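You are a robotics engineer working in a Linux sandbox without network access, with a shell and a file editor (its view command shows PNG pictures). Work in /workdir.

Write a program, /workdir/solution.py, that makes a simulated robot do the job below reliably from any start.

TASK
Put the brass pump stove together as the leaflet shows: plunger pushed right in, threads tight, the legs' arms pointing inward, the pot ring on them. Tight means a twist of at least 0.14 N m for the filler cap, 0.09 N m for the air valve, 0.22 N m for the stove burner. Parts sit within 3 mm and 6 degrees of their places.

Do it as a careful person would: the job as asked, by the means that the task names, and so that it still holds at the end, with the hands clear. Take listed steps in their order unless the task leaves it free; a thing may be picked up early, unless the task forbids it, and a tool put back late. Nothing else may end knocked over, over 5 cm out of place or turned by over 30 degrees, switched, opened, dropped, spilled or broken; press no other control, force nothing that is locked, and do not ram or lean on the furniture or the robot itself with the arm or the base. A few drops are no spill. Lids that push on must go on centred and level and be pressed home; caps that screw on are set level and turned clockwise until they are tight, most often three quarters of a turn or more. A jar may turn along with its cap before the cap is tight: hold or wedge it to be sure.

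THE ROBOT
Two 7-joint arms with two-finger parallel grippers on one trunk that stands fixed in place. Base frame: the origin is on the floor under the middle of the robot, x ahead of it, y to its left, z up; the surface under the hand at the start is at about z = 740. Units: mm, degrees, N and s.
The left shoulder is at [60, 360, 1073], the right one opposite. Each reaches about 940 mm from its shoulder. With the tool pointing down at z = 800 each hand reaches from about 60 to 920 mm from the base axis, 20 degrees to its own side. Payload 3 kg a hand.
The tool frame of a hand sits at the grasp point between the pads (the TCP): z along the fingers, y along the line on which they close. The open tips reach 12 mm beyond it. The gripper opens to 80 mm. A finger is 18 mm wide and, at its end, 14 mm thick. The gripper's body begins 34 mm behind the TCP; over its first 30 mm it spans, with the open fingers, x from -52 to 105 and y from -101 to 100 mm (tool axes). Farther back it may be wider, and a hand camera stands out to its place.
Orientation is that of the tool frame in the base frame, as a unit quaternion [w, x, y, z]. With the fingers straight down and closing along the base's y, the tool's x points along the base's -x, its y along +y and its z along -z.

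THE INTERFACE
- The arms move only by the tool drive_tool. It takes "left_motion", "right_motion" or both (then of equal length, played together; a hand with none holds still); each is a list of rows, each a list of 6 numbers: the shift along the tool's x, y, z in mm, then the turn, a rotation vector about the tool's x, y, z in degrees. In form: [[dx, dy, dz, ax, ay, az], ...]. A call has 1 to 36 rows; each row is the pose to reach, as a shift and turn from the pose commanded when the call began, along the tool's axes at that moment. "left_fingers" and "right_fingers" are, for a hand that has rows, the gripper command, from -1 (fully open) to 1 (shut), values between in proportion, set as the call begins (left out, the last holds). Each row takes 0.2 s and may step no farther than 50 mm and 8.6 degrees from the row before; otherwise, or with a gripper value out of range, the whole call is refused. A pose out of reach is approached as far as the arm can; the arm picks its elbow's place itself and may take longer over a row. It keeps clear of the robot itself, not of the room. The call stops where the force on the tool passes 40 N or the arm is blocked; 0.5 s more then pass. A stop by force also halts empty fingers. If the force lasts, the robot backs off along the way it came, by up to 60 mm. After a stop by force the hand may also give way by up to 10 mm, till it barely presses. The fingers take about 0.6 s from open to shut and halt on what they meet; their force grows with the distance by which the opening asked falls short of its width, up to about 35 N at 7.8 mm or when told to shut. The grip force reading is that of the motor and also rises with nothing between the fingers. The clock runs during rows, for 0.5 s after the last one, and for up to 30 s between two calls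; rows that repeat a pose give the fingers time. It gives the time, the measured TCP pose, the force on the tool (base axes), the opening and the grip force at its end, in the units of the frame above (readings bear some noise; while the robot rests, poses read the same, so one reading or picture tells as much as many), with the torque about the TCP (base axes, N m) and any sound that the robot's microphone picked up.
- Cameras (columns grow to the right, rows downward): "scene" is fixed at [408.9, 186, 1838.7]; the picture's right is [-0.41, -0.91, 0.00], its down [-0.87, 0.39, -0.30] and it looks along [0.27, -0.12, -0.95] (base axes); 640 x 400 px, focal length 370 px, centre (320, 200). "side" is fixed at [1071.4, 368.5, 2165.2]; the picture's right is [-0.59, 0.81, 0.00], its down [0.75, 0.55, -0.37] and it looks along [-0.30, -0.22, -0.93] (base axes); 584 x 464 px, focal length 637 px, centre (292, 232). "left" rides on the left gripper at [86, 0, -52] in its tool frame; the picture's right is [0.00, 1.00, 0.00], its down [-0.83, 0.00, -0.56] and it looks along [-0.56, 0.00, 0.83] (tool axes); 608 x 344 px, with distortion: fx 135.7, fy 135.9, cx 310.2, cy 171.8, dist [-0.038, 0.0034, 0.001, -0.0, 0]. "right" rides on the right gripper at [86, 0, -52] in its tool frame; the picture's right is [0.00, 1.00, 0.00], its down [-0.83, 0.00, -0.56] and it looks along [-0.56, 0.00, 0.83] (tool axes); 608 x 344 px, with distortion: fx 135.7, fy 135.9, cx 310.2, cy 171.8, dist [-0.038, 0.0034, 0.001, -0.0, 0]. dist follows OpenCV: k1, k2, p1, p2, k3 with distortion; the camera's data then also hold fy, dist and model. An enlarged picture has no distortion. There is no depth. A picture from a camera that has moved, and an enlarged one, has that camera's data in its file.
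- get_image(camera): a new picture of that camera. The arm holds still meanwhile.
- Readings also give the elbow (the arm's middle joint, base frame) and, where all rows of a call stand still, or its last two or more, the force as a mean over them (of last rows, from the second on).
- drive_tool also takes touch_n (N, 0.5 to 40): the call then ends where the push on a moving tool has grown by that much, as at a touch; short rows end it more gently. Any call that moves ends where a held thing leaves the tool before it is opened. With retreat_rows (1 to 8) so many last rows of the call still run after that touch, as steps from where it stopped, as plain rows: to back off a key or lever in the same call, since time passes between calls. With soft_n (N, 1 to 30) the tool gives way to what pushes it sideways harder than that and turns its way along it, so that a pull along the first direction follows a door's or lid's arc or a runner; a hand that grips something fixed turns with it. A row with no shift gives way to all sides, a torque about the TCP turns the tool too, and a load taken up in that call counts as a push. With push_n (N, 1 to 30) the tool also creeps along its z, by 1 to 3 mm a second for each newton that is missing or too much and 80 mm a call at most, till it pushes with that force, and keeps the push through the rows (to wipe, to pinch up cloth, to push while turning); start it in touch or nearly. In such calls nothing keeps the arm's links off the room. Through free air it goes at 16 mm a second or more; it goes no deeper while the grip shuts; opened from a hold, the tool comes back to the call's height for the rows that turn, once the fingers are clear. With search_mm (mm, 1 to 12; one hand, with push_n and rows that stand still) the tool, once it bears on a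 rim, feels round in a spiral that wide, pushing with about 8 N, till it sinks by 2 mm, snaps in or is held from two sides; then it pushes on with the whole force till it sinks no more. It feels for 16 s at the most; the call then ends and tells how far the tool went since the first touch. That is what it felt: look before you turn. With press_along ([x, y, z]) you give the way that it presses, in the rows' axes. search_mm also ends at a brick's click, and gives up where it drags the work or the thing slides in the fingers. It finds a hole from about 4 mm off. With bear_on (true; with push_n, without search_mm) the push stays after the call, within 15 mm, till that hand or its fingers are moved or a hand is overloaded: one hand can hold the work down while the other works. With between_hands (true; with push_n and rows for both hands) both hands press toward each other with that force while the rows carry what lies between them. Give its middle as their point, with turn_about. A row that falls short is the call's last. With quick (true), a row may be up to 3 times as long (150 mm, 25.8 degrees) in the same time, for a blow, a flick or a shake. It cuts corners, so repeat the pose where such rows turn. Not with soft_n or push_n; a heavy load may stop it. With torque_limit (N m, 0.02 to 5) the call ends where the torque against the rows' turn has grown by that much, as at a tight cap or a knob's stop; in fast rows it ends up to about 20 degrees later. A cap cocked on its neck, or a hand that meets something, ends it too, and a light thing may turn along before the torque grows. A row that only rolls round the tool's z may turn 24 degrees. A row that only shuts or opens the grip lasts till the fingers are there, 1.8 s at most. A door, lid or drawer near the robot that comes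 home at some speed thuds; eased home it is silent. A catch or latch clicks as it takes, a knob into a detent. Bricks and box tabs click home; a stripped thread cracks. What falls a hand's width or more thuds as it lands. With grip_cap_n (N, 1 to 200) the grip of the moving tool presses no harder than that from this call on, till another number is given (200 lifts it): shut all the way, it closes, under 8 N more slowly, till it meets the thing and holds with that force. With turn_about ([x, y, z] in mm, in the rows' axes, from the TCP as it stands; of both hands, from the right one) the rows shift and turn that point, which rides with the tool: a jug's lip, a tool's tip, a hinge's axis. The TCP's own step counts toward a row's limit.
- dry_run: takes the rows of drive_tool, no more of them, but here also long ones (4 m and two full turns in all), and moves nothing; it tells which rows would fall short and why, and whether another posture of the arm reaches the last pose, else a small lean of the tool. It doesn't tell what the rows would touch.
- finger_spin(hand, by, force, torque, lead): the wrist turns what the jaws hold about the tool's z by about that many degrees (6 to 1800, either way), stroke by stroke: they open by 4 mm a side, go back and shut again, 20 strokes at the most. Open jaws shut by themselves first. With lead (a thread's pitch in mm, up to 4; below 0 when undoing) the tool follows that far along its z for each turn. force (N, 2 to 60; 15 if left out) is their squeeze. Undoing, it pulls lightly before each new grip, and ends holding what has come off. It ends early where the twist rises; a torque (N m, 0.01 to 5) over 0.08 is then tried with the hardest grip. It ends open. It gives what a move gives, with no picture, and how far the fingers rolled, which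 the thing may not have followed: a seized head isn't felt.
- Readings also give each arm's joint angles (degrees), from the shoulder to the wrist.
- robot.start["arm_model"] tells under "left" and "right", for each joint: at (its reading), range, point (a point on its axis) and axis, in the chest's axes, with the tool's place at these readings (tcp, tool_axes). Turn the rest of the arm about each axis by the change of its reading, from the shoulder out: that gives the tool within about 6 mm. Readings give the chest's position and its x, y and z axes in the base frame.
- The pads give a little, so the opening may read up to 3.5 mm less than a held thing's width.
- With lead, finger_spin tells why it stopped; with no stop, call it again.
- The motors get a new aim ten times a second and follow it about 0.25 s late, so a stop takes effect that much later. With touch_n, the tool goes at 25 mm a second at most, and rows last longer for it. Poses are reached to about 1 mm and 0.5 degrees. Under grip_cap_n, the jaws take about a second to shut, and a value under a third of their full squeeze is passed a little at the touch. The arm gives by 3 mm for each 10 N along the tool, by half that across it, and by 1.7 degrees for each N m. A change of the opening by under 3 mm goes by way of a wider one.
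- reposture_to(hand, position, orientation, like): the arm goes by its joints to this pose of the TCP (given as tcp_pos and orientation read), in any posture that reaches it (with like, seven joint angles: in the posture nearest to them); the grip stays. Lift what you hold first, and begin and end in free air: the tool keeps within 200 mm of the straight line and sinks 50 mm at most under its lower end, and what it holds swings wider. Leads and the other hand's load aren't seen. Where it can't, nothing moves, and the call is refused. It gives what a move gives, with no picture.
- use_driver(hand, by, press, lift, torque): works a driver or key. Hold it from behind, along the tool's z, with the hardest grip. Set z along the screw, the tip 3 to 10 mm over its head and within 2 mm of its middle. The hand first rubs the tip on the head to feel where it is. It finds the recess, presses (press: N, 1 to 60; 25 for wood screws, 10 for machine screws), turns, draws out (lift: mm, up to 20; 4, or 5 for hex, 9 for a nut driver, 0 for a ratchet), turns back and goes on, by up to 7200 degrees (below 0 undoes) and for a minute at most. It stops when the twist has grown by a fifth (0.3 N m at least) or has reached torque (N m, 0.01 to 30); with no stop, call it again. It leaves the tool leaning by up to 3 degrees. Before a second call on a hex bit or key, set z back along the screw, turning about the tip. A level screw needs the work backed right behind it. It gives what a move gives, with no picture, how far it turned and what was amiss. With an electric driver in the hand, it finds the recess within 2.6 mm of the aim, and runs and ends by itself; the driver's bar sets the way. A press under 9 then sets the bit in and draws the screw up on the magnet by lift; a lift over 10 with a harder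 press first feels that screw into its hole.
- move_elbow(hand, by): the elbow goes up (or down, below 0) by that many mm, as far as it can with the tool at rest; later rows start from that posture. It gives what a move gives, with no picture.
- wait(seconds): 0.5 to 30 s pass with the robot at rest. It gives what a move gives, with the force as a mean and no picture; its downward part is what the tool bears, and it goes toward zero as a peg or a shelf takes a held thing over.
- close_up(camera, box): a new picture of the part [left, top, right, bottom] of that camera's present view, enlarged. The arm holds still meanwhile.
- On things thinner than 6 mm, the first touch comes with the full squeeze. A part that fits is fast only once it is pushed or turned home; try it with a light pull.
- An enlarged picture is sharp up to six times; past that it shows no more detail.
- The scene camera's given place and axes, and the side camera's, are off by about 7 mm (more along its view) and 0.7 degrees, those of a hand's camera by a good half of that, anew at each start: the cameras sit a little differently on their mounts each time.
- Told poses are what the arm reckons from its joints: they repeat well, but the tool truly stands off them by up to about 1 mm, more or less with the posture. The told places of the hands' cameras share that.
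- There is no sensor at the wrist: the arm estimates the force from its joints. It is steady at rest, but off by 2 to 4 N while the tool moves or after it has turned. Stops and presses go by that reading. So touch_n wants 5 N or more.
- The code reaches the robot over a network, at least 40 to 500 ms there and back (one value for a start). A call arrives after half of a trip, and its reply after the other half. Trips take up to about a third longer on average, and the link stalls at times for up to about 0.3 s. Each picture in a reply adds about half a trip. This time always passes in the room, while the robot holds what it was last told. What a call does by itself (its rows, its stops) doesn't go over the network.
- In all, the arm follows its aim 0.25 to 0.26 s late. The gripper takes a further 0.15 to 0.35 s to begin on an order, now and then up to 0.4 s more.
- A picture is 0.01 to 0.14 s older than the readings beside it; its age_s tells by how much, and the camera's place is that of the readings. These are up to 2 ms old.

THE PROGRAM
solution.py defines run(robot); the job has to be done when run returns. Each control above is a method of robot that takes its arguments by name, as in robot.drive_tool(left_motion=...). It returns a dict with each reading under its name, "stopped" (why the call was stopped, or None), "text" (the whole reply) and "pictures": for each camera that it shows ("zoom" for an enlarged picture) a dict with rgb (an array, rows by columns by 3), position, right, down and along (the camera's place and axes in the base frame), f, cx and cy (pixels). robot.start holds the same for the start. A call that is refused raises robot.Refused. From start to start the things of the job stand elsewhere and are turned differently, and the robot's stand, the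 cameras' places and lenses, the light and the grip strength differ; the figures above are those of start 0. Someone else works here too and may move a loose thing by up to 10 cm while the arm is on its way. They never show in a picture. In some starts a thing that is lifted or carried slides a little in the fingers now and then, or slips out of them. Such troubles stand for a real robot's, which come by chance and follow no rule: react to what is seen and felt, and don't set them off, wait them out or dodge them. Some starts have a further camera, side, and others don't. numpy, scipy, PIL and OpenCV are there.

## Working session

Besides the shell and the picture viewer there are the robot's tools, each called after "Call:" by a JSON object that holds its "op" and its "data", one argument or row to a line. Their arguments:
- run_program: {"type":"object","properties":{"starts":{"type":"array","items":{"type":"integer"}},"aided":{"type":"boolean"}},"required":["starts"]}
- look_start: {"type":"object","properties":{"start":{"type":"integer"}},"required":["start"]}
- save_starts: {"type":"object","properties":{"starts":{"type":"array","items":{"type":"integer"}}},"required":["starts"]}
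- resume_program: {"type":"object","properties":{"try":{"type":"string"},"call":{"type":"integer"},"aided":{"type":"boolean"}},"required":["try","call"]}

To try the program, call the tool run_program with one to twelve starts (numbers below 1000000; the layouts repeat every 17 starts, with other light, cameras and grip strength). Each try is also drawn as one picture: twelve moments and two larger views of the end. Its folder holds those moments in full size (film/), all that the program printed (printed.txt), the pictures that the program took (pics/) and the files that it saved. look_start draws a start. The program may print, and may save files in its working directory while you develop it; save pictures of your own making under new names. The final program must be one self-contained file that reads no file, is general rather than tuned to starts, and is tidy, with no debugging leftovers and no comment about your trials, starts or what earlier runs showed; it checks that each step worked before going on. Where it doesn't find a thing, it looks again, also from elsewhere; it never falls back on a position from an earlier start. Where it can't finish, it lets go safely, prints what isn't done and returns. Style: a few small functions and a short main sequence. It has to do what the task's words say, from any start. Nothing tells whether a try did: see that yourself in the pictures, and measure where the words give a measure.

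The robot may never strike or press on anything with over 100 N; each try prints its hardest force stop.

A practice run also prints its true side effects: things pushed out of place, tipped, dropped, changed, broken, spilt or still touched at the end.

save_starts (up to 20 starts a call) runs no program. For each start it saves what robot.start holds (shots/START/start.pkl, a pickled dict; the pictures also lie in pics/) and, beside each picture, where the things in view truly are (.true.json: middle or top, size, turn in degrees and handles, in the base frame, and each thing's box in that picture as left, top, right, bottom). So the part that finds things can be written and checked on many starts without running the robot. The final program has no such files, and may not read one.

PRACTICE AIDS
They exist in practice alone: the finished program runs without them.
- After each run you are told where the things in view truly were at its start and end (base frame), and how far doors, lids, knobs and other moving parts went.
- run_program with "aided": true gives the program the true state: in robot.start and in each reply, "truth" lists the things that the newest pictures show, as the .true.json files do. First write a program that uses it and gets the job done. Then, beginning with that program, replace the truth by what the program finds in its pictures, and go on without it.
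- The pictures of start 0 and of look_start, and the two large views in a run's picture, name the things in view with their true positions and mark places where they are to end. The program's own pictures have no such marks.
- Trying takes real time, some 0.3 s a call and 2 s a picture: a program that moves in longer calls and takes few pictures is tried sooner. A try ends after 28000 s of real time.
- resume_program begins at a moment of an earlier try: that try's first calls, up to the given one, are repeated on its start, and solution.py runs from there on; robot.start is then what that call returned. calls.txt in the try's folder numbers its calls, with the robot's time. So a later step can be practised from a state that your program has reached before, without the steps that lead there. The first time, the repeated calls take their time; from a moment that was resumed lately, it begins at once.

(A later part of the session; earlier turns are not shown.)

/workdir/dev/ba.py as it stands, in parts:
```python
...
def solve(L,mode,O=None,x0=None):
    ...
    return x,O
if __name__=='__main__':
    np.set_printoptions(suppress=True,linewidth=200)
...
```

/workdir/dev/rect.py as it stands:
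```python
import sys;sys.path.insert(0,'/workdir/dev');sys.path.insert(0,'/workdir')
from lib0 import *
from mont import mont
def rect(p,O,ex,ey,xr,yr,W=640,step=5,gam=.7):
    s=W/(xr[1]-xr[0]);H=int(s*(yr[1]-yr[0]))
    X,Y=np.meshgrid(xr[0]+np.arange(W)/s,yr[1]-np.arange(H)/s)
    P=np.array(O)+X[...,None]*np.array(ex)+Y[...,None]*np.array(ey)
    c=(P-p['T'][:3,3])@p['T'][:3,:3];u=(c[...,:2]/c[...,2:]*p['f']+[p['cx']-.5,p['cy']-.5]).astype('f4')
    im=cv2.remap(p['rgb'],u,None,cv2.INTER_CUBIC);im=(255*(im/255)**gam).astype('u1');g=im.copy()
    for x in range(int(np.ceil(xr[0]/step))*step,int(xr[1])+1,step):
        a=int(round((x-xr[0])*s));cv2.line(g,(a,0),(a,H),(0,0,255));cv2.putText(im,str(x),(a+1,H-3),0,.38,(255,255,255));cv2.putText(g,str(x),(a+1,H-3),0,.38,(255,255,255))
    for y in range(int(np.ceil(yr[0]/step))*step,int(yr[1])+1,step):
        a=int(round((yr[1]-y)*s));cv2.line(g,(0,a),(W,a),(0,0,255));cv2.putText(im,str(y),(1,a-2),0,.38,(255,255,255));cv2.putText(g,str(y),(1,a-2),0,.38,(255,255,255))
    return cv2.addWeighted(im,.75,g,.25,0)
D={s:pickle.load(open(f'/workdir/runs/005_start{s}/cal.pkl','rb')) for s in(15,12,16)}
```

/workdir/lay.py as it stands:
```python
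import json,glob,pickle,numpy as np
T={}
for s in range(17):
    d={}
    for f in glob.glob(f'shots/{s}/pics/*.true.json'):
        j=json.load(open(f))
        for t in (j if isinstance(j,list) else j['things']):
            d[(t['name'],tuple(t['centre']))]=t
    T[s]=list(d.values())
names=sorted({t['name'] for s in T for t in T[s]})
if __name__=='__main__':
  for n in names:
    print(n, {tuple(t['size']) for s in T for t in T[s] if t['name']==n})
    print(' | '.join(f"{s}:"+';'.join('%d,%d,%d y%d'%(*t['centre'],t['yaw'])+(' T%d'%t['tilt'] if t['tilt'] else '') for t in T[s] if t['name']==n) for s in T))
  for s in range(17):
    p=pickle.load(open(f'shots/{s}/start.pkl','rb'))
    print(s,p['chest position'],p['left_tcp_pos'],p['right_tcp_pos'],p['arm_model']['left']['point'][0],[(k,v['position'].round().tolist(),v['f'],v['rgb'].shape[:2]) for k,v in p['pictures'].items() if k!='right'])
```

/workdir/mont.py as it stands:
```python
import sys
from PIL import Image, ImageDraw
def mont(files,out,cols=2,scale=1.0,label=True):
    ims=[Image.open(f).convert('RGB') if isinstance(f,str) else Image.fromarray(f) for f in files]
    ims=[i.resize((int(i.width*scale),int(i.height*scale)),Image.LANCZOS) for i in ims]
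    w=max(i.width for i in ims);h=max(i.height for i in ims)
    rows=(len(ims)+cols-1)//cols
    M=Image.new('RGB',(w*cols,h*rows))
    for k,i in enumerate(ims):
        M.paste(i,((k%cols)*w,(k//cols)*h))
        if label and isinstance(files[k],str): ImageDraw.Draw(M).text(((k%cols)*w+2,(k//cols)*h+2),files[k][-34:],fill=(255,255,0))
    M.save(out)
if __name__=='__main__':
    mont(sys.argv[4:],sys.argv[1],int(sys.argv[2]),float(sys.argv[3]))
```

View /workdir/v/a.png

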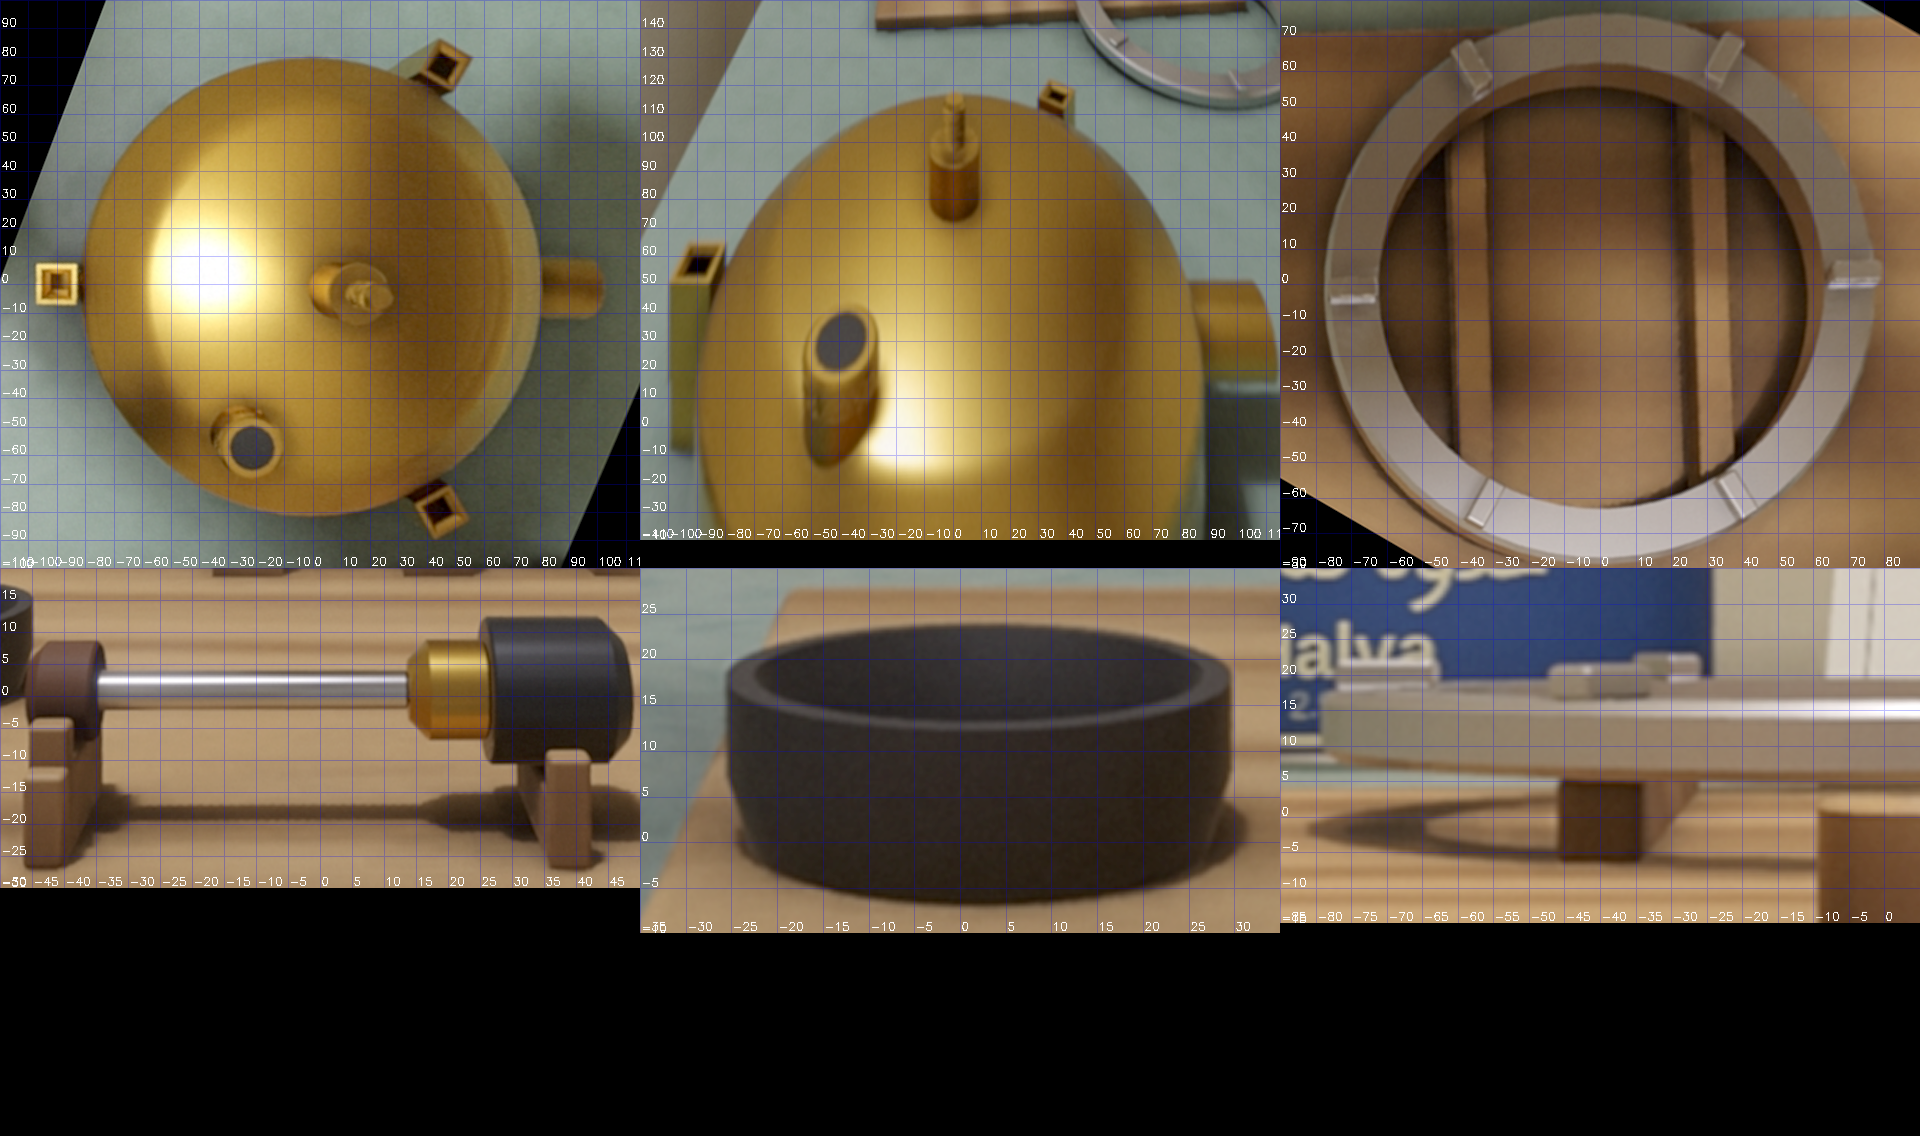

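View /workdir/v/c.png

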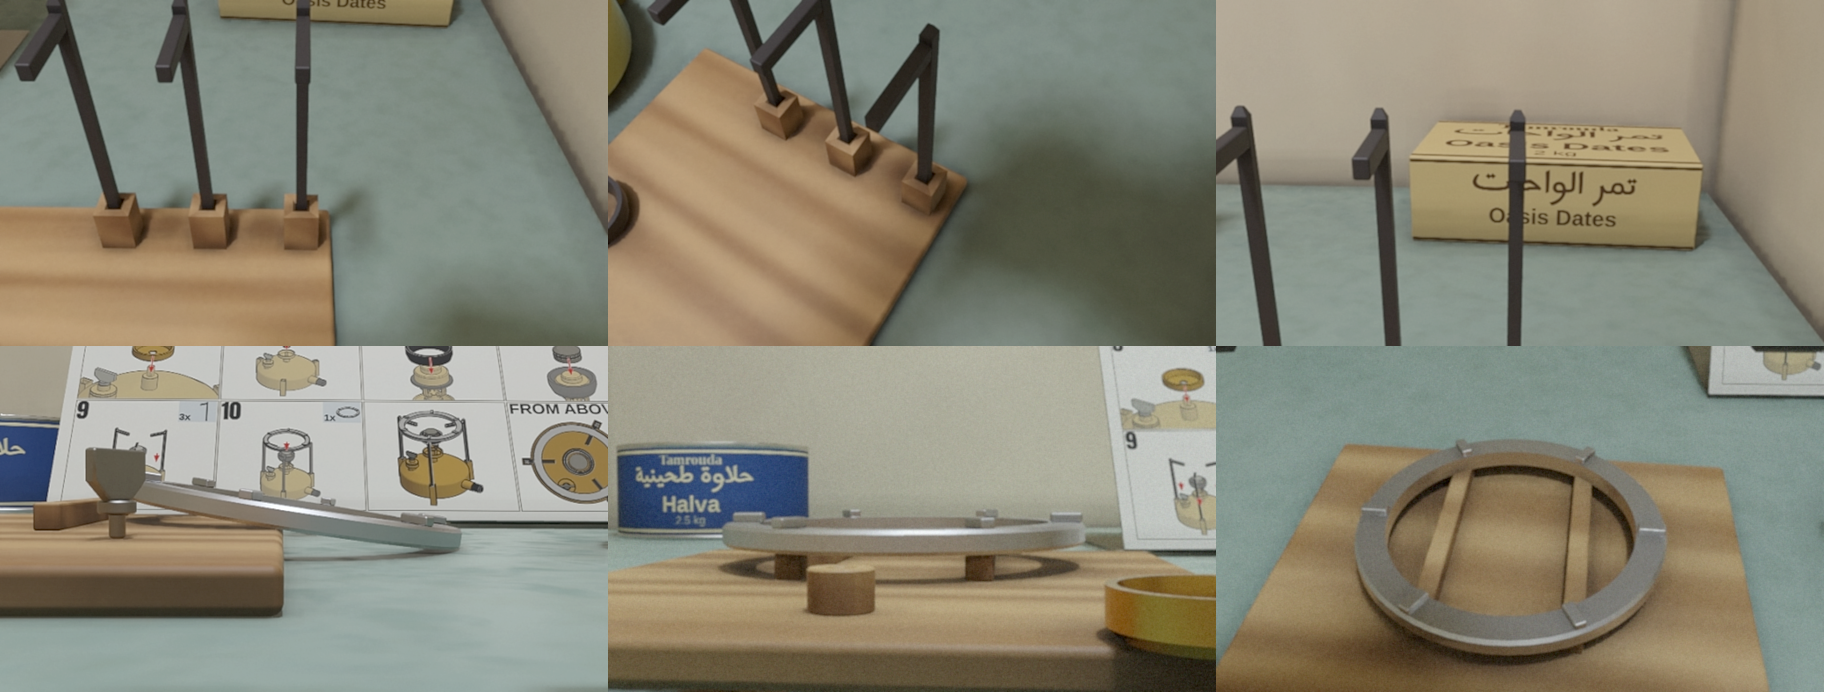

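```bash
cd /workdir
mkdir -p src; cat > src/a_geom.py <<'E'
"""Puts the brass pump stove together in the leaflet's order.

Things are found by fitting the outlines of their shapes to the edges in the pictures.
Poses are 4 x 4 matrices in the base frame; units are mm, degrees, N and N m.
"""
from dataclasses import dataclass
from itertools import combinations, product

import cv2
import numpy as np
from scipy import ndimage
from scipy.optimize import least_squares
from scipy.spatial import cKDTree
from scipy.spatial.transform import Rotation

# ---------------------------------------------------------------- geometry

EYE = np.eye(4)


def unit(v):
    return v / (np.linalg.norm(v, axis=-1, keepdims=True) + 1e-12)


def shift(x=0.0, y=0.0, z=0.0):
    pose = np.eye(4)
    pose[:3, 3] = x, y, z
    return pose


def turn(x=0.0, y=0.0, z=0.0):
    pose = np.eye(4)
    pose[:3, :3] = cv2.Rodrigues(np.radians([x, y, z]))[0]
    return pose


def inv(pose):
    return np.linalg.inv(pose)


def apply(pose, points):
    return np.asarray(points) @ pose[:3, :3].T + pose[:3, 3]


def as_row(pose):
    return np.r_[pose[:3, 3], Rotation.from_matrix(pose[:3, :3]).as_rotvec(degrees=True)]


def as_pose(row):
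    return shift(*row[:3]) @ turn(*row[3:])


def about(point, motion):
    return shift(*point) @ motion @ shift(*-np.asarray(point))


def angle(a, b):
    return np.degrees(np.arccos(np.clip(np.dot(a, b), -1, 1)))


def heading(v):
    return np.degrees(np.arctan2(v[1], v[0]))


def grid(*axes):
    return np.stack(np.meshgrid(*axes, indexing="ij"), -1)


E
cat > src/b_shape.py <<'E'
# ---------------------------------------------------------------- shapes


def polygon(sides):
    a = 2 * np.pi * (np.arange(sides) + 0.5) / sides
    return np.c_[np.cos(a), np.sin(a)] / np.cos(np.pi / sides)


ROUND, SQUARE = polygon(48), polygon(4)


class Solid:
    """A convex section, scaled along z by a closed profile of (scale, z) corners."""

    def __init__(self, profile, section=ROUND, at=EYE):
        self.profile, self.section, self.at = np.array(profile, float), np.array(section, float), at

    def contains(self, points):
        p = apply(inv(self.at), points)
        normals = (np.roll(self.section, -1, 0) - self.section) @ [[0, -1], [1, 0]]
        normals /= (normals * self.section).sum(1)[:, None]
        r = np.hypot(p[:, 0], p[:, 1]) if len(normals) > 8 else (p[:, :2] @ normals.T).max(1)
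        inside = np.zeros(len(p), bool)
        for (r0, z0), (r1, z1) in zip(self.profile, np.roll(self.profile, -1, 0)):
            if z0 != z1:
                inside ^= ((z0 > p[:, 2]) != (z1 > p[:, 2])) & (r < r0 + (p[:, 2] - z0) * (r1 - r0) / (z1 - z0))
        return inside

    def edges(self, spacing):
        """Short pieces of the mesh's edges: middle, vector and the normals of the faces on both sides."""
        v = apply(self.at, [[(*(r * s), z) for s in self.section] for r, z in self.profile])
        around, along = np.roll(v, -1, 1) - v, np.roll(v, -1, 0) - v
        face = unit(np.cross(around + np.roll(around, -1, 0), along))
        edges = np.concatenate([np.stack([v, around, face, np.roll(face, 1, 0)], 2),
                                np.stack([v, along, face, np.roll(face, 1, 1)], 2)]).reshape(-1, 4, 3)
        bend = np.linalg.norm(edges[:, 2] - edges[:, 3], axis=1)
        count = np.ceil(np.linalg.norm(edges[:, 1], axis=1) / spacing - 1e-6).astype(int) * (bend > 1e-4)
        pieces = np.repeat(edges, count, 0)
        pieces[:, 1] /= np.repeat(count, count)[:, None]
        pieces[:, 0] += pieces[:, 1] * np.concatenate([np.arange(n) + 0.5 for n in count])[:, None]
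        return pieces


def rod(radius, z0, z1, section=ROUND, at=EYE):
    return Solid([(0, z0), (radius, z0), (radius, z1), (0, z1)], section, at)


def box(x0, x1, y0, y1, z0, z1, at=EYE):
    return rod(1, z0, z1, SQUARE * [(x1 - x0) / 2, (y1 - y0) / 2], at @ shift((x0 + x1) / 2, (y0 + y1) / 2))


class Shape:
    """A union of solids that knows its outline from any viewpoint."""

    def __init__(self, *solids, spacing=1.5):
        self.pieces = np.concatenate([s.edges(spacing) for s in solids])
        points = self.pieces[:, 0]
        self.sharp = (self.pieces[:, 2] * self.pieces[:, 3]).sum(1) < 0.8
        self.cell = spacing / 3
        self.low, self.high = points.min(0) - 2 * self.cell, points.max(0) + 2 * self.cell
        cells = grid(*[np.arange(a, b, self.cell) for a, b in zip(self.low, self.high)])
        filled = np.any([s.contains(cells.reshape(-1, 3)) for s in solids], 0).reshape(cells.shape[:3])
        self.core = ndimage.binary_erosion(filled)
        skin = np.r_[points[self.sharp], cells[filled & ~self.core]]
        self.skin = skin[np.unique(np.round(skin / (2.5 * spacing)), axis=0, return_index=True)[1]]
        self.middle = np.array([0, 0, (self.low[2] + self.high[2]) / 2])
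        self.radius = np.linalg.norm(points - self.middle, axis=1).max()

    def hides(self, points, eye):
        """Which points the shape hides from the eye, all in its own frame."""
        rays = unit(eye - points) + 1e-9
        a, b = (self.low - points) / rays, (self.high - points) / rays
        enter, leave = np.maximum(np.minimum(a, b).max(1), self.cell), np.maximum(a, b).min(1)
        hidden = leave > enter
        steps = enter[hidden, None] + (leave - enter)[hidden, None] * np.linspace(0, 1, 28) ** 1.5
        cells = ((points - self.low)[hidden, None] + steps[..., None] * rays[hidden, None]) / self.cell + 0.5
        index = np.ravel_multi_index(cells.astype(int).T, self.core.shape, mode="clip")
        hidden[hidden] = self.core.ravel()[index].any(0)
        return hidden

    def outline(self, pose, eye, screens=()):
        """Middles, vectors and weights of the edges seen from the eye, past (shape, pose) screens."""
        own_eye = apply(inv(pose), eye)
        faces = (np.einsum("nkj,nj->nk", self.pieces[:, 2:], own_eye - self.pieces[:, 0]) > 0).sum(1)
        seen = np.flatnonzero((faces == 1) | (self.sharp & (faces == 2)))
        for shape, at in [(self, pose), *screens]:
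            seen = seen[~shape.hides(apply(inv(at) @ pose, self.pieces[seen, 0]), apply(inv(at), eye))]
        points, vectors = apply(pose, self.pieces[seen, 0]), self.pieces[seen, 1] @ pose[:3, :3].T
        length = np.sqrt(np.abs((vectors ** 2).sum(1) - (vectors * unit(points - eye)).sum(1) ** 2))
        return points, vectors, length / faces[seen]


E
cat > src/d_vision.py <<'E'
# ---------------------------------------------------------------- pictures


def sample(image, pixels):
    """Bilinear values of an image at an array of (column, row) pairs with two leading axes."""
    return cv2.remap(image, pixels.astype(np.float32), None, cv2.INTER_LINEAR)


class Shot:
    """A picture with its camera's pose, its edges and the (shape, pose) screens in front of it."""

    def __init__(self, picture, pose, screens=()):
        self.rgb, self.pose, self.screens = picture["rgb"], pose, list(screens)
        self.focal, self.centre = picture["f"], np.array([picture["cx"], picture["cy"]]) - 0.5
        self.size = np.array(self.rgb.shape[1::-1])
        r, g, b = cv2.split(np.log(self.rgb.astype(np.float32) + 30))
        channels = cv2.merge([cv2.GaussianBlur(c, (0, 0), blur) for c, blur in
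                              (((r + 2 * g + b) / 4, 0.9), (2 * (r - g), 1.3), ((r + g) / 2 - b, 1.3))])
        gx, gy = cv2.Scharr(channels, -1, 1, 0) / 32, cv2.Scharr(channels, -1, 0, 1) / 32
        slope = cv2.merge([(gx * gx - gy * gy).sum(2), 2 * (gx * gy).sum(2)])
        noise = max(np.median(np.linalg.norm(slope, axis=2)), 0.003 ** 2)
        self.slope = slope / np.float32(9 * noise)
        self.fields = {}

    @property
    def eye(self):
        return self.pose[:3, 3]

    def project(self, points):
        p = (points - self.eye) @ self.pose[:3, :3]
        return p[..., :2] / np.maximum(p[..., 2:], 1) * self.focal + self.centre

    def scale(self, point):
        """Pixels to a millimetre at the point."""
        return self.focal / max((point - self.eye) @ self.pose[:3, 2], 1)

    def frames(self, pixels, margin=4):
        return ((pixels > margin) & (pixels < self.size - margin)).all(-1)

    def field(self, blur):
        """Thin edges as vectors at twice their normal's angle, spread over about `blur` pixels."""
        blur = 1.4 ** max(round(np.log(blur) / np.log(1.4)), 0)
        if not self.fields:
            power, twice = cv2.cartToPolar(*cv2.split(self.slope))
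            normal = cv2.merge([np.cos(twice / 2), np.sin(twice / 2)])
            here = grid(*map(np.arange, power.shape))[..., ::-1]
            crest = (power >= sample(power, here + normal)) & (power >= sample(power, here - normal))
            self.fields[0] = self.slope * (crest / (power + 1))[..., None]
        if blur not in self.fields:
            field = cv2.GaussianBlur(self.fields[0], (0, 0), blur) * np.float32(2.5 * blur)
            self.fields[blur] = field / np.maximum(np.linalg.norm(field, axis=2, keepdims=True), 1)
        return self.fields[blur]

    def trace(self, shape, pose, screens=()):
        """The shape's outline in this picture: points, pixels, normals, doubled normals and weights."""
        points, vectors, weights = shape.outline(pose, self.eye, [*self.screens, *screens])
        pixels = self.project(points)
        normals = unit(self.project(points + 0.1 * vectors) - pixels) @ [[0, 1], [-1, 0]]
        doubled = np.c_[normals[:, 0] ** 2 - normals[:, 1] ** 2, 2 * normals.prod(1)]
        inside = self.frames(pixels)
        return [a[inside] for a in (points, pixels, normals, doubled, weights)]

    def nearest_edges(self, pixels, normals, doubled, slack):
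        """How far along each normal the best edge lies, and how well it matches (0 to 1)."""
        offsets = np.arange(-int(2.5 * slack) - 2, int(2.5 * slack) + 3)
        slope = sample(self.slope, pixels[:, None] + offsets[:, None] * normals[:, None])
        power, aligned = np.linalg.norm(slope, axis=2) + 1e-9, np.einsum("nkj,nj->nk", slope, doubled).clip(0)
        quality = (aligned / power) ** 4 * power / (power + 1)
        height = np.sqrt(aligned)
        rise, fall = height[:, 1:-1] - height[:, :-2], height[:, 1:-1] - height[:, 2:]
        crest = (rise > 0) & (fall >= 0)
        distance = offsets[1:-1] + crest * 0.5 * (rise - fall) / np.maximum(rise + fall, 1e-9)
        match = crest * quality[:, 1:-1] * np.exp(-0.5 * (distance / slack) ** 2)
        best = np.arange(len(pixels)), match.argmax(1)
        return distance[best], match[best]


@dataclass
class Fit:
    pose: np.ndarray
    share: float
    length: float


FREE, FLAT, SLIDE = (10, 10, 10, 10, 10, 10), (10, 10, 0.3, 0, 0, 10), (10, 10, 10, 0, 0, 0)


def refine(shape, pose, shots, freedom=FREE, slacks=(2, 1.4, 1, 0.7, 0.5, 0.4, 0.4), screens=()):
    """Draws the outline onto the pictures' edges. The fit tells which share of its length lies on edges."""
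    freedom = np.array(freedom, float)
    for slack in slacks:
        middle = apply(pose, shape.middle)
        matrix, pull, matched, length = np.eye(6), np.zeros(6), 0.0, 1e-6
        for shot in shots:
            points, pixels, normals, doubled, weights = shot.trace(shape, pose, screens)
            if len(points) < 5:
                continue
            width = max(slack * shot.scale(middle), 0.9)
            distance, match = shot.nearest_edges(pixels, normals, doubled, width)
            by_shift = np.einsum("nkj,nj->nk", shot.project(points[:, None] + 0.1 * np.eye(3)) - pixels[:, None],
                                 normals) * 10
            jacobian = np.c_[by_shift, np.radians(np.cross(points - middle, by_shift))] * freedom / width
            matrix += jacobian.T @ (jacobian * (weights * match)[:, None])
            pull += jacobian.T @ (weights * match * distance / width)
            matched, length = matched + weights @ match, length + weights.sum()
        pose = about(middle, as_pose(freedom * np.linalg.solve(matrix + 30 * np.eye(6), pull))) @ pose
    return Fit(pose, matched / length, length)


def sweep(shape, pose, shots, reach, step, screens=(), axes=EYE[:2, :3]):
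    """The best fit among the shifts of a pose along the axes, by up to `reach` each way."""
    span = np.arange(-int(reach / step), int(reach / step) + 1) * step
    shifts = grid(*[span] * len(axes)).reshape(-1, len(axes)) @ axes
    middle, score, length = apply(pose, shape.middle), np.zeros(len(shifts)), 1e-6
    for shot in shots:
        points, _, _, doubled, weights = shot.trace(shape, pose, screens)
        if len(points) < 5:
            continue
        few = np.searchsorted(weights.cumsum(), (np.arange(90) + 0.5) / 90 * weights.sum())
        p = (((points[few] - shot.eye) @ shot.pose[:3, :3]).astype(np.float32)
             + (shifts @ shot.pose[:3, :3]).astype(np.float32)[:, None])
        values = sample(shot.field(0.7 * step * shot.scale(middle)),
                        p[..., :2] * (shot.focal / np.maximum(p[..., 2:], 1)) + shot.centre.astype(np.float32))
        score += values.reshape(len(shifts), -1) @ doubled[few].ravel().astype(np.float32) * weights.sum() / 90
        length += weights.sum()
    return Fit(shift(*shifts[score.argmax()]) @ pose, score.max() / length, length)


E
cat > dev/models.py <<'E'
# parametrised models for measuring
import sys;sys.path.insert(0,'/workdir/dev');sys.path.insert(0,'/workdir')
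import pickle
from mont import mont
for f in('a_geom','b_shape','d_vision'):exec(open(f'/workdir/src/{f}.py').read())
M={}
def model(sp=1.5,**d):
    def w(f):M[f.__name__]=(f,d,sp);return f
    return w
@model(R=15,g=8.7,h=13,r=7,H=22,ti=2.9,tc=4.4,bi=9.5,bc=11.5)
def cap(R,g,h,r,H,ti,tc,bi,bc):return [Solid([(0,9),(bi,9),(bi,bc-bi),(bc,0),(R,0),(R,h),(r,h),(r,H),(tc,H),(ti,H-tc+ti),(ti,13),(0,13)])]
@model(sp=1,r=2.6,R=6,a=8,b=12,c=18,H=28,w=14,w0=5.5,t=1.6)
def valve(r,R,a,b,c,H,w,w0,t):return [Solid([(0,0),(r,0),(r,a),(R,a),(R,b),(0,b)],polygon(24)),rod(1,-t,t,np.array([(w0,b),(w,c),(w,H),(-w,H),(-w,c),(-w0,b)])-[0,20],shift(z=20)@turn(x=90))]
@model(R=24,rb=21,c=3,H=12,ri=21,f=3,h=4.2)
def dish(R,rb,c,H,ri,f,h):return [Solid([(h,0),(rb,0),(R,c),(R,H),(ri,H),(ri,f),(h,f)])]
@model(R=27.5,rb=25.2,c=8,H=18,ri=24.5,rib=20.8)
def ring(R,rb,c,H,ri,rib):return [Solid([(rib,0),(rb,0),(R,c),(R,H),(ri,H)])]
@model(R=16,h=13.7,H=17,m=16.2)
def spreader(R,h,H,m):return [Solid([(0,8),(12.3,8),(12.3,1.5),(13.8,0),(R,0),(R,h),(9,m),(0,H)])]
@model(n=9,nh=15,r=7.2,rh=24,t=3,tr=14.7,P=24,p0=43.5,p1=46.5,D=20,d1=59,dc=17.5,d2=61,B=11.8,b1=66.5,bc=10.3,H=68)
def burner(n,nh,r,rh,t,tr,P,p0,p1,D,d1,dc,d2,B,b1,bc,H):
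    return [Solid([(0,13),(3.6,13),(3.6,1.6),(5.2,0),(n,0),(n,nh),(0,nh)],polygon(6)),rod(r,nh-2,rh,polygon(24)),Solid([(0,p0),(P,p0),(P,p1),(D,p1),(D,d1),(dc,d2),(B,d2),(B,b1),(bc,H),(0,H)]),
     *[rod(t,28,p0+2,polygon(12),turn(z=a)@shift(tr)) for a in(0,90,180,270)]]
@model(c=7.4,cl=11,r=2.7,b0=57.5,b=7.6,k0=70,K=11,k1=88,kc=8.5,H=91,cc=5.5,c0=2.5,bc=5,b1=60.5)
def plunger(c,cl,r,b0,b,k0,K,k1,kc,H,cc,c0,bc,b1):return [Solid([(0,0),(cc,0),(c,c0),(c,cl),(r,cl),(r,b0),(bc,b0),(b,b1),(b,k0),(K,k0),(K,k1),(kc,H),(0,H)],polygon(24))]
@model(sp=2,w=3.5,a0=157,a1=166,L=50.5,t0=169,H=173,tw=2,aw=3.5)
def leg(w,a0,a1,L,t0,H,tw,aw):return [Solid([(0,0),(2,0),(w,2),(w,t0),(tw,H),(0,H)],SQUARE),box(-L,0,-aw,aw,a0,a1)]
@model(sp=3,R=77.5,r=62.5,h=10,H=13,w=3,n0=64,n1=78)
def pot(R,r,h,H,w,n0,n1):return [Solid([(r,0),(R,0),(R,h),(r,h)],polygon(96)),*[box(n0,n1,-w,w,8,H,turn(z=a)) for a in range(0,360,60)]]
@model(sp=3,R=80,z0=6,z1=53,r2=62,z2=69,z3=79,z4=81.5,rr=9,rh=100,sr=3.4,sh=116,nr=9,nh=86,nR=56,ni=6.5,S=89,so=7,sc=5.5,si=4,sz=56,tr=11,tz=32,tl=109,ti=8,tc=10,na=-120)
def tank(R,z0,z1,r2,z2,z3,z4,rr,rh,sr,sh,nr,nh,nR,ni,S,so,sc,si,sz,tr,tz,tl,ti,tc,na):
    return [Solid([(0,z0),(R-3,z0),(R-.9,z0+.9),(R,z0+3),(R,z1-1.5),(R-1.2,z1+1.1),(r2,z2),(30,z3),(0,z4)],polygon(96)),Solid([(0,75),(rr,75),(rr,rh),(sr,rh),(sr,sh),(0,sh)],polygon(24)),
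     Solid([(0,60),(nr,60),(nr,nh),(ni,nh),(ni,nh-.1),(0,nh-.1)],polygon(24),turn(z=na)@shift(nR)),
     Solid([(0,70),(tr,70),(tr,tl),(tc,tl),(ti,tl-tc+ti),(ti,75),(0,75)],polygon(24),shift(z=tz)@turn(y=90)),
     *[Solid([(0,0),(so,0),(so,sz),(sc,sz),(si,sz-sc+si),(si,16),(0,16)],SQUARE,turn(z=a)@shift(S)) for a in(60,180,300)]]
def make(n,**k):f,d,sp=M[n];return Shape(*f(**{**d,**k}),spacing=sp)
def draw(shot,items,s=1,flip=True):
    im=cv2.resize((255*(shot.rgb/255)**.7).astype('u1'),None,fx=s,fy=s,interpolation=cv2.INTER_CUBIC)
    for sh,T in items:
        pts,px,n,d,w=shot.trace(sh,T)
        if len(px)==0:continue
        _,m=shot.nearest_edges(px,n,d,max(.9,.4*shot.scale(apply(T,sh.middle))))
        for u,q in zip(px,m):
            x,y=np.round((u+.5)*s-.5).astype(int);im[y,x]=(0,255,0) if q>.4 else (255,0,255)
    return im[::-1,::-1].copy() if flip else im
E
cat > dev/fitm.py <<'E'
from models import *
import time
np.set_printoptions(suppress=True,linewidth=200,precision=2)
N=dict(cap='filler cap',valve='air valve',dish='spirit dish',ring='flame ring',spreader='flame spreader',burner='stove burner',plunger='pump plunger',leg='stove leg',pot='pot ring',tank='brass stove tank')
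D={s:pickle.load(open(f'/workdir/runs/005_start{s}/cal.pkl','rb')) for s in(15,12,16)}
D[11]=pickle.load(open(f'/workdir/runs/004_start11/cal.pkl','rb'))
def tpose(n,t,sh):
    c=(sh.low+sh.high)/2
    R=turn(z=t['yaw'])
    if n=='plunger':R=R@turn(x=-90)
    elif n=='leg':R=R@turn(y=-2)
    elif t['tilt']==180:R=R@turn(x=180)
    return shift(*t['centre'])@R@shift(*-c)
def fitparams(n,cases,iters=4,fix=()):
    f,d,sp=M[n];d0=dict(d);K=[k for k in d if k not in fix]
    for it in range(iters):
        sh=make(n);sl=[1,.6,.4,.3,.3,.3][it]
        Jp=[]
        for k in K:
            for e in(-1e-7,1e-7):
                P=np.concatenate([s.edges(sp) for s in f(**{**d,k:d[k]+e})])
                if len(P)==len(sh.pieces):break
            Jp.append((P[:,0]-sh.pieces[:,0])/e)
        Jp=np.stack(Jp,1);tree=cKDTree(sh.pieces[:,0]);H=np.eye(len(K))*.3;g=np.array([d0[k]-d[k] for k in K])*.3
        for c in cases:
            c[0]=refine(sh,c[0],c[1],slacks=(sl,)*3).pose;A=[];b=[];nv=len(c[1])
            for v,s in enumerate(c[1]):
                ax=s.pose[:3,:2];T=refine(sh,c[0],[s],SLIDE,(sl,sl)).pose;off=ax.T@(T[:3,3]-c[0][:3,3]);T=shift(*ax@off)@c[0]
                pts,px,nn,dd,w=s.trace(sh,T)
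                if len(px)<5:continue
                sc=s.scale(apply(T,sh.middle));dist,m=s.nearest_edges(px,nn,dd,max(.9,sl*sc))
                bs=np.einsum("nkj,nj->nk",s.project(pts[:,None]+.1*np.eye(3))-px[:,None],nn)*10
                i=tree.query(apply(inv(T),pts))[1];V=np.zeros((len(px),2*nv));V[:,2*v:2*v+2]=bs@ax
                W=np.sqrt(w*m)/sc
                A.append(np.c_[np.einsum('nkj,nj->nk',Jp[i],bs@T[:3,:3]),bs,np.radians(np.cross(pts-T[:3,3],bs)),V]*W[:,None]);b.append((dist+bs@ax@off)*W)
            A=np.concatenate(A);b=np.concatenate(b);HH=A.T@A+np.diag(np.r_[np.zeros(len(K)),[1e-3]*6,[1]*2*nv]);gg=A.T@b;k=len(K)
            S=HH[:k,k:]@np.linalg.inv(HH[k:,k:]);H+=HH[:k,:k]-S@HH[k:,:k];g+=gg[:k]-S@gg[k:]
        for k,x in zip(K,np.linalg.solve(H,g)):d[k]+=x
    print(n,', '.join(f'{k}={v:.2f}' for k,v in d.items()))
if __name__=='__main__':
  ims=[]
  for n in sys.argv[1:]:
    t0=time.time();sh=make(n);t1=time.time();cases=[]
    for s,L in D.items():
        P=[p for p in L if p['tag'] in(N[n],n)]
        ts=[t for p in P for t in p['truth'] if t['name']==N[n]]
        if not ts or ts[0]['tilt'] in(7,9) or (s==12 and n in('cap','valve')):continue
        S=[Shot(p,p['T']) for p in P];T=tpose(n,ts[-1],sh);t2=time.time()
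        F=refine(sh,T,S);print(n,s,round(F.share,2),apply(F.pose,sh.middle)-apply(T,sh.middle),as_row(F.pose@inv(T))[3:],'t %.2f %.2f'%(t1-t0,time.time()-t2));cases.append([F.pose,S])
    fitparams(n,cases);sh=make(n);print('  ',[round(refine(sh,*c).share,2) for c in cases])
    s=cases[-1][1][1];ims.append(draw(s,[(sh,refine(sh,cases[-1][0],[s],SLIDE).pose)]))
  mont(ims,'/workdir/v/a.png',3)
E
export OMP_NUM_THREADS=1; cd dev; time python3 fitm.py cap valve dish ring spreader burner plunger leg pot tank
```

```text
cap 15 0.59 [-0.45 -0.08 -0.24] [ 0.03  2.25 -0.07] t 0.04 0.04
cap 16 0.45 [ 0.36 -0.82  0.52] [-0.14  0.41  2.29] t 0.04 0.04
cap R=14.58, g=8.70, h=12.93, r=6.74, H=22.01, ti=2.84, tc=4.55, bi=10.24, bc=11.59
   [np.float64(0.67), np.float64(0.6)]
valve 15 0.61 [-0.92 -0.4  -0.1 ] [-0.57 -0.51 -0.19] t 0.08 0.03
valve 16 0.56 [ 0.58 -1.05 -0.09] [-0.75 -1.41 -1.68] t 0.08 0.03
valve r=2.49, R=5.96, a=8.20, b=11.46, c=18.09, H=27.45, w=13.60, w0=4.67, t=1.83
   [np.float64(0.67), np.float64(0.64)]
dish 15 0.19 [-2.48  0.11  0.82] [-0.55 -0.74 -0.27] t 0.04 0.04
dish 12 0.4 [ 1.2  -1.27  0.05] [-1.27 -2.18 -0.97] t 0.04 0.04
dish 16 0.57 [ 0.5  -0.04  0.2 ] [0.21 0.6  0.36] t 0.04 0.05
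dish R=24.06, rb=21.06, c=2.80, H=11.86, ri=21.44, f=2.11, h=4.29
   [np.float64(0.2), np.float64(0.43), np.float64(0.58)]
ring 15 0.63 [-0.33 -0.46 -0.25] [0.01 0.46 1.11] t 0.05 0.04
ring 12 0.69 [ 1.   -1.5   0.78] [ 0.13 -0.11 -1.16] t 0.05 0.04
ring 16 0.76 [ 0.24 -0.06  0.86] [ 0.17  0.11 -0.9 ] t 0.05 0.03
ring R=27.32, rb=24.89, c=7.54, H=17.88, ri=24.34, rib=21.07
   [np.float64(0.71), np.float64(0.69), np.float64(0.78)]
spreader 12 0.65 [ 0.66 -1.44  1.63] [-0.46 -0.1  -0.41] t 0.02 0.02
spreader 16 0.81 [ 0.9  -0.03  1.67] [-0.12 -0.05 -0.17] t 0.02 0.02
spreader R=16.06, h=13.80, H=17.00, m=16.90
   [np.float64(0.67), np.float64(0.8)]
burner 15 0.53 [-0.21 -0.42 -0.43] [ 0.14 -0.45 -0.72] t 0.79 0.07
burner 12 0.49 [ 0.6  -1.29  0.45] [-0.23  0.18 -0.23] t 0.79 0.06
burner 16 0.53 [ 0.25 -0.07  0.79] [-0.05 -0.17  0.53] t 0.79 0.07
burner n=9.13, nh=14.35, r=7.28, rh=23.36, t=2.81, tr=15.01, P=23.72, p0=43.00, p1=45.94, D=19.93, d1=58.22, dc=18.45, d2=59.96, B=12.04, b1=66.45, bc=10.35, H=67.81
   [np.float64(0.58), np.float64(0.49), np.float64(0.63)]
plunger 15 0.5 [-0.31  0.16 -0.84] [-0.11  1.81 -0.45] t 0.05 0.04
plunger 12 0.52 [ 0.66 -1.24  0.45] [-0.81  1.95 -1.04] t 0.05 0.04
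plunger 16 0.5 [0.88 0.14 0.29] [-0.51 -0.63 -0.09] t 0.05 0.04
plunger c=7.40, cl=9.81, r=2.63, b0=57.93, b=7.37, k0=70.16, K=10.59, k1=88.21, kc=7.42, H=91.06, cc=5.75, c0=0.82, bc=3.91, b1=61.12
   [np.float64(0.62), np.float64(0.57), np.float64(0.59)]
leg 15 0.52 [-0.98 -0.2  -2.08] [0.   0.59 0.24] t 0.07 0.03
leg 12 0.55 [ 0.16 -1.35 -0.95] [-0.14  0.23  0.26] t 0.07 0.03
leg 16 0.6 [-0.53  0.36 -0.52] [-0.01  0.31  1.07] t 0.07 0.04
leg w=3.29, a0=159.13, a1=166.24, L=49.83, t0=171.06, H=175.04, tw=1.49, aw=3.32
   [np.float64(0.65), np.float64(0.64), np.float64(0.62)]
pot 15 0.42 [ 1.09 -0.43 -1.19] [-0.08  0.28 -0.23] t 0.25 0.05
pot 16 0.4 [ 0.79 -0.   -0.3 ] [0.36 0.63 0.4 ] t 0.25 0.05
pot R=77.12, r=62.89, h=9.02, H=12.26, w=2.59, n0=63.52, n1=77.63
   [np.float64(0.6), np.float64(0.54)]
tank 15 0.34 [-2.48 -0.24  1.66] [-0.06 -0.02  0.2 ] t 3.67 0.08
tank 12 0.32 [-1.68 -0.57  2.43] [ 0.02  0.44 -0.39] t 3.67 0.07
tank 16 0.37 [-0.12  0.29  2.38] [-0.14 -0.86  0.19] t 3.67 0.08
tank 11 0.35 [-0.05 -0.64  2.15] [ 0.05 -0.25 -0.5 ] t 3.67 0.79
tank R=81.19, z0=8.41, z1=53.02, r2=62.07, z2=68.26, z3=78.95, z4=82.01, rr=8.55, rh=99.33, sr=3.51, sh=114.79, nr=9.20, nh=87.22, nR=55.88, ni=6.60, S=89.66, so=6.81, sc=6.78, si=4.13, sz=57.18, tr=11.12, tz=34.87, tl=107.63, ti=9.23, tc=9.50, na=-119.99
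   [np.float64(0.53), np.float64(0.45), np.float64(0.51), np.float64(0.51)]
real	0m46.897s
user	0m40.204s
sys	0m6.467s
```

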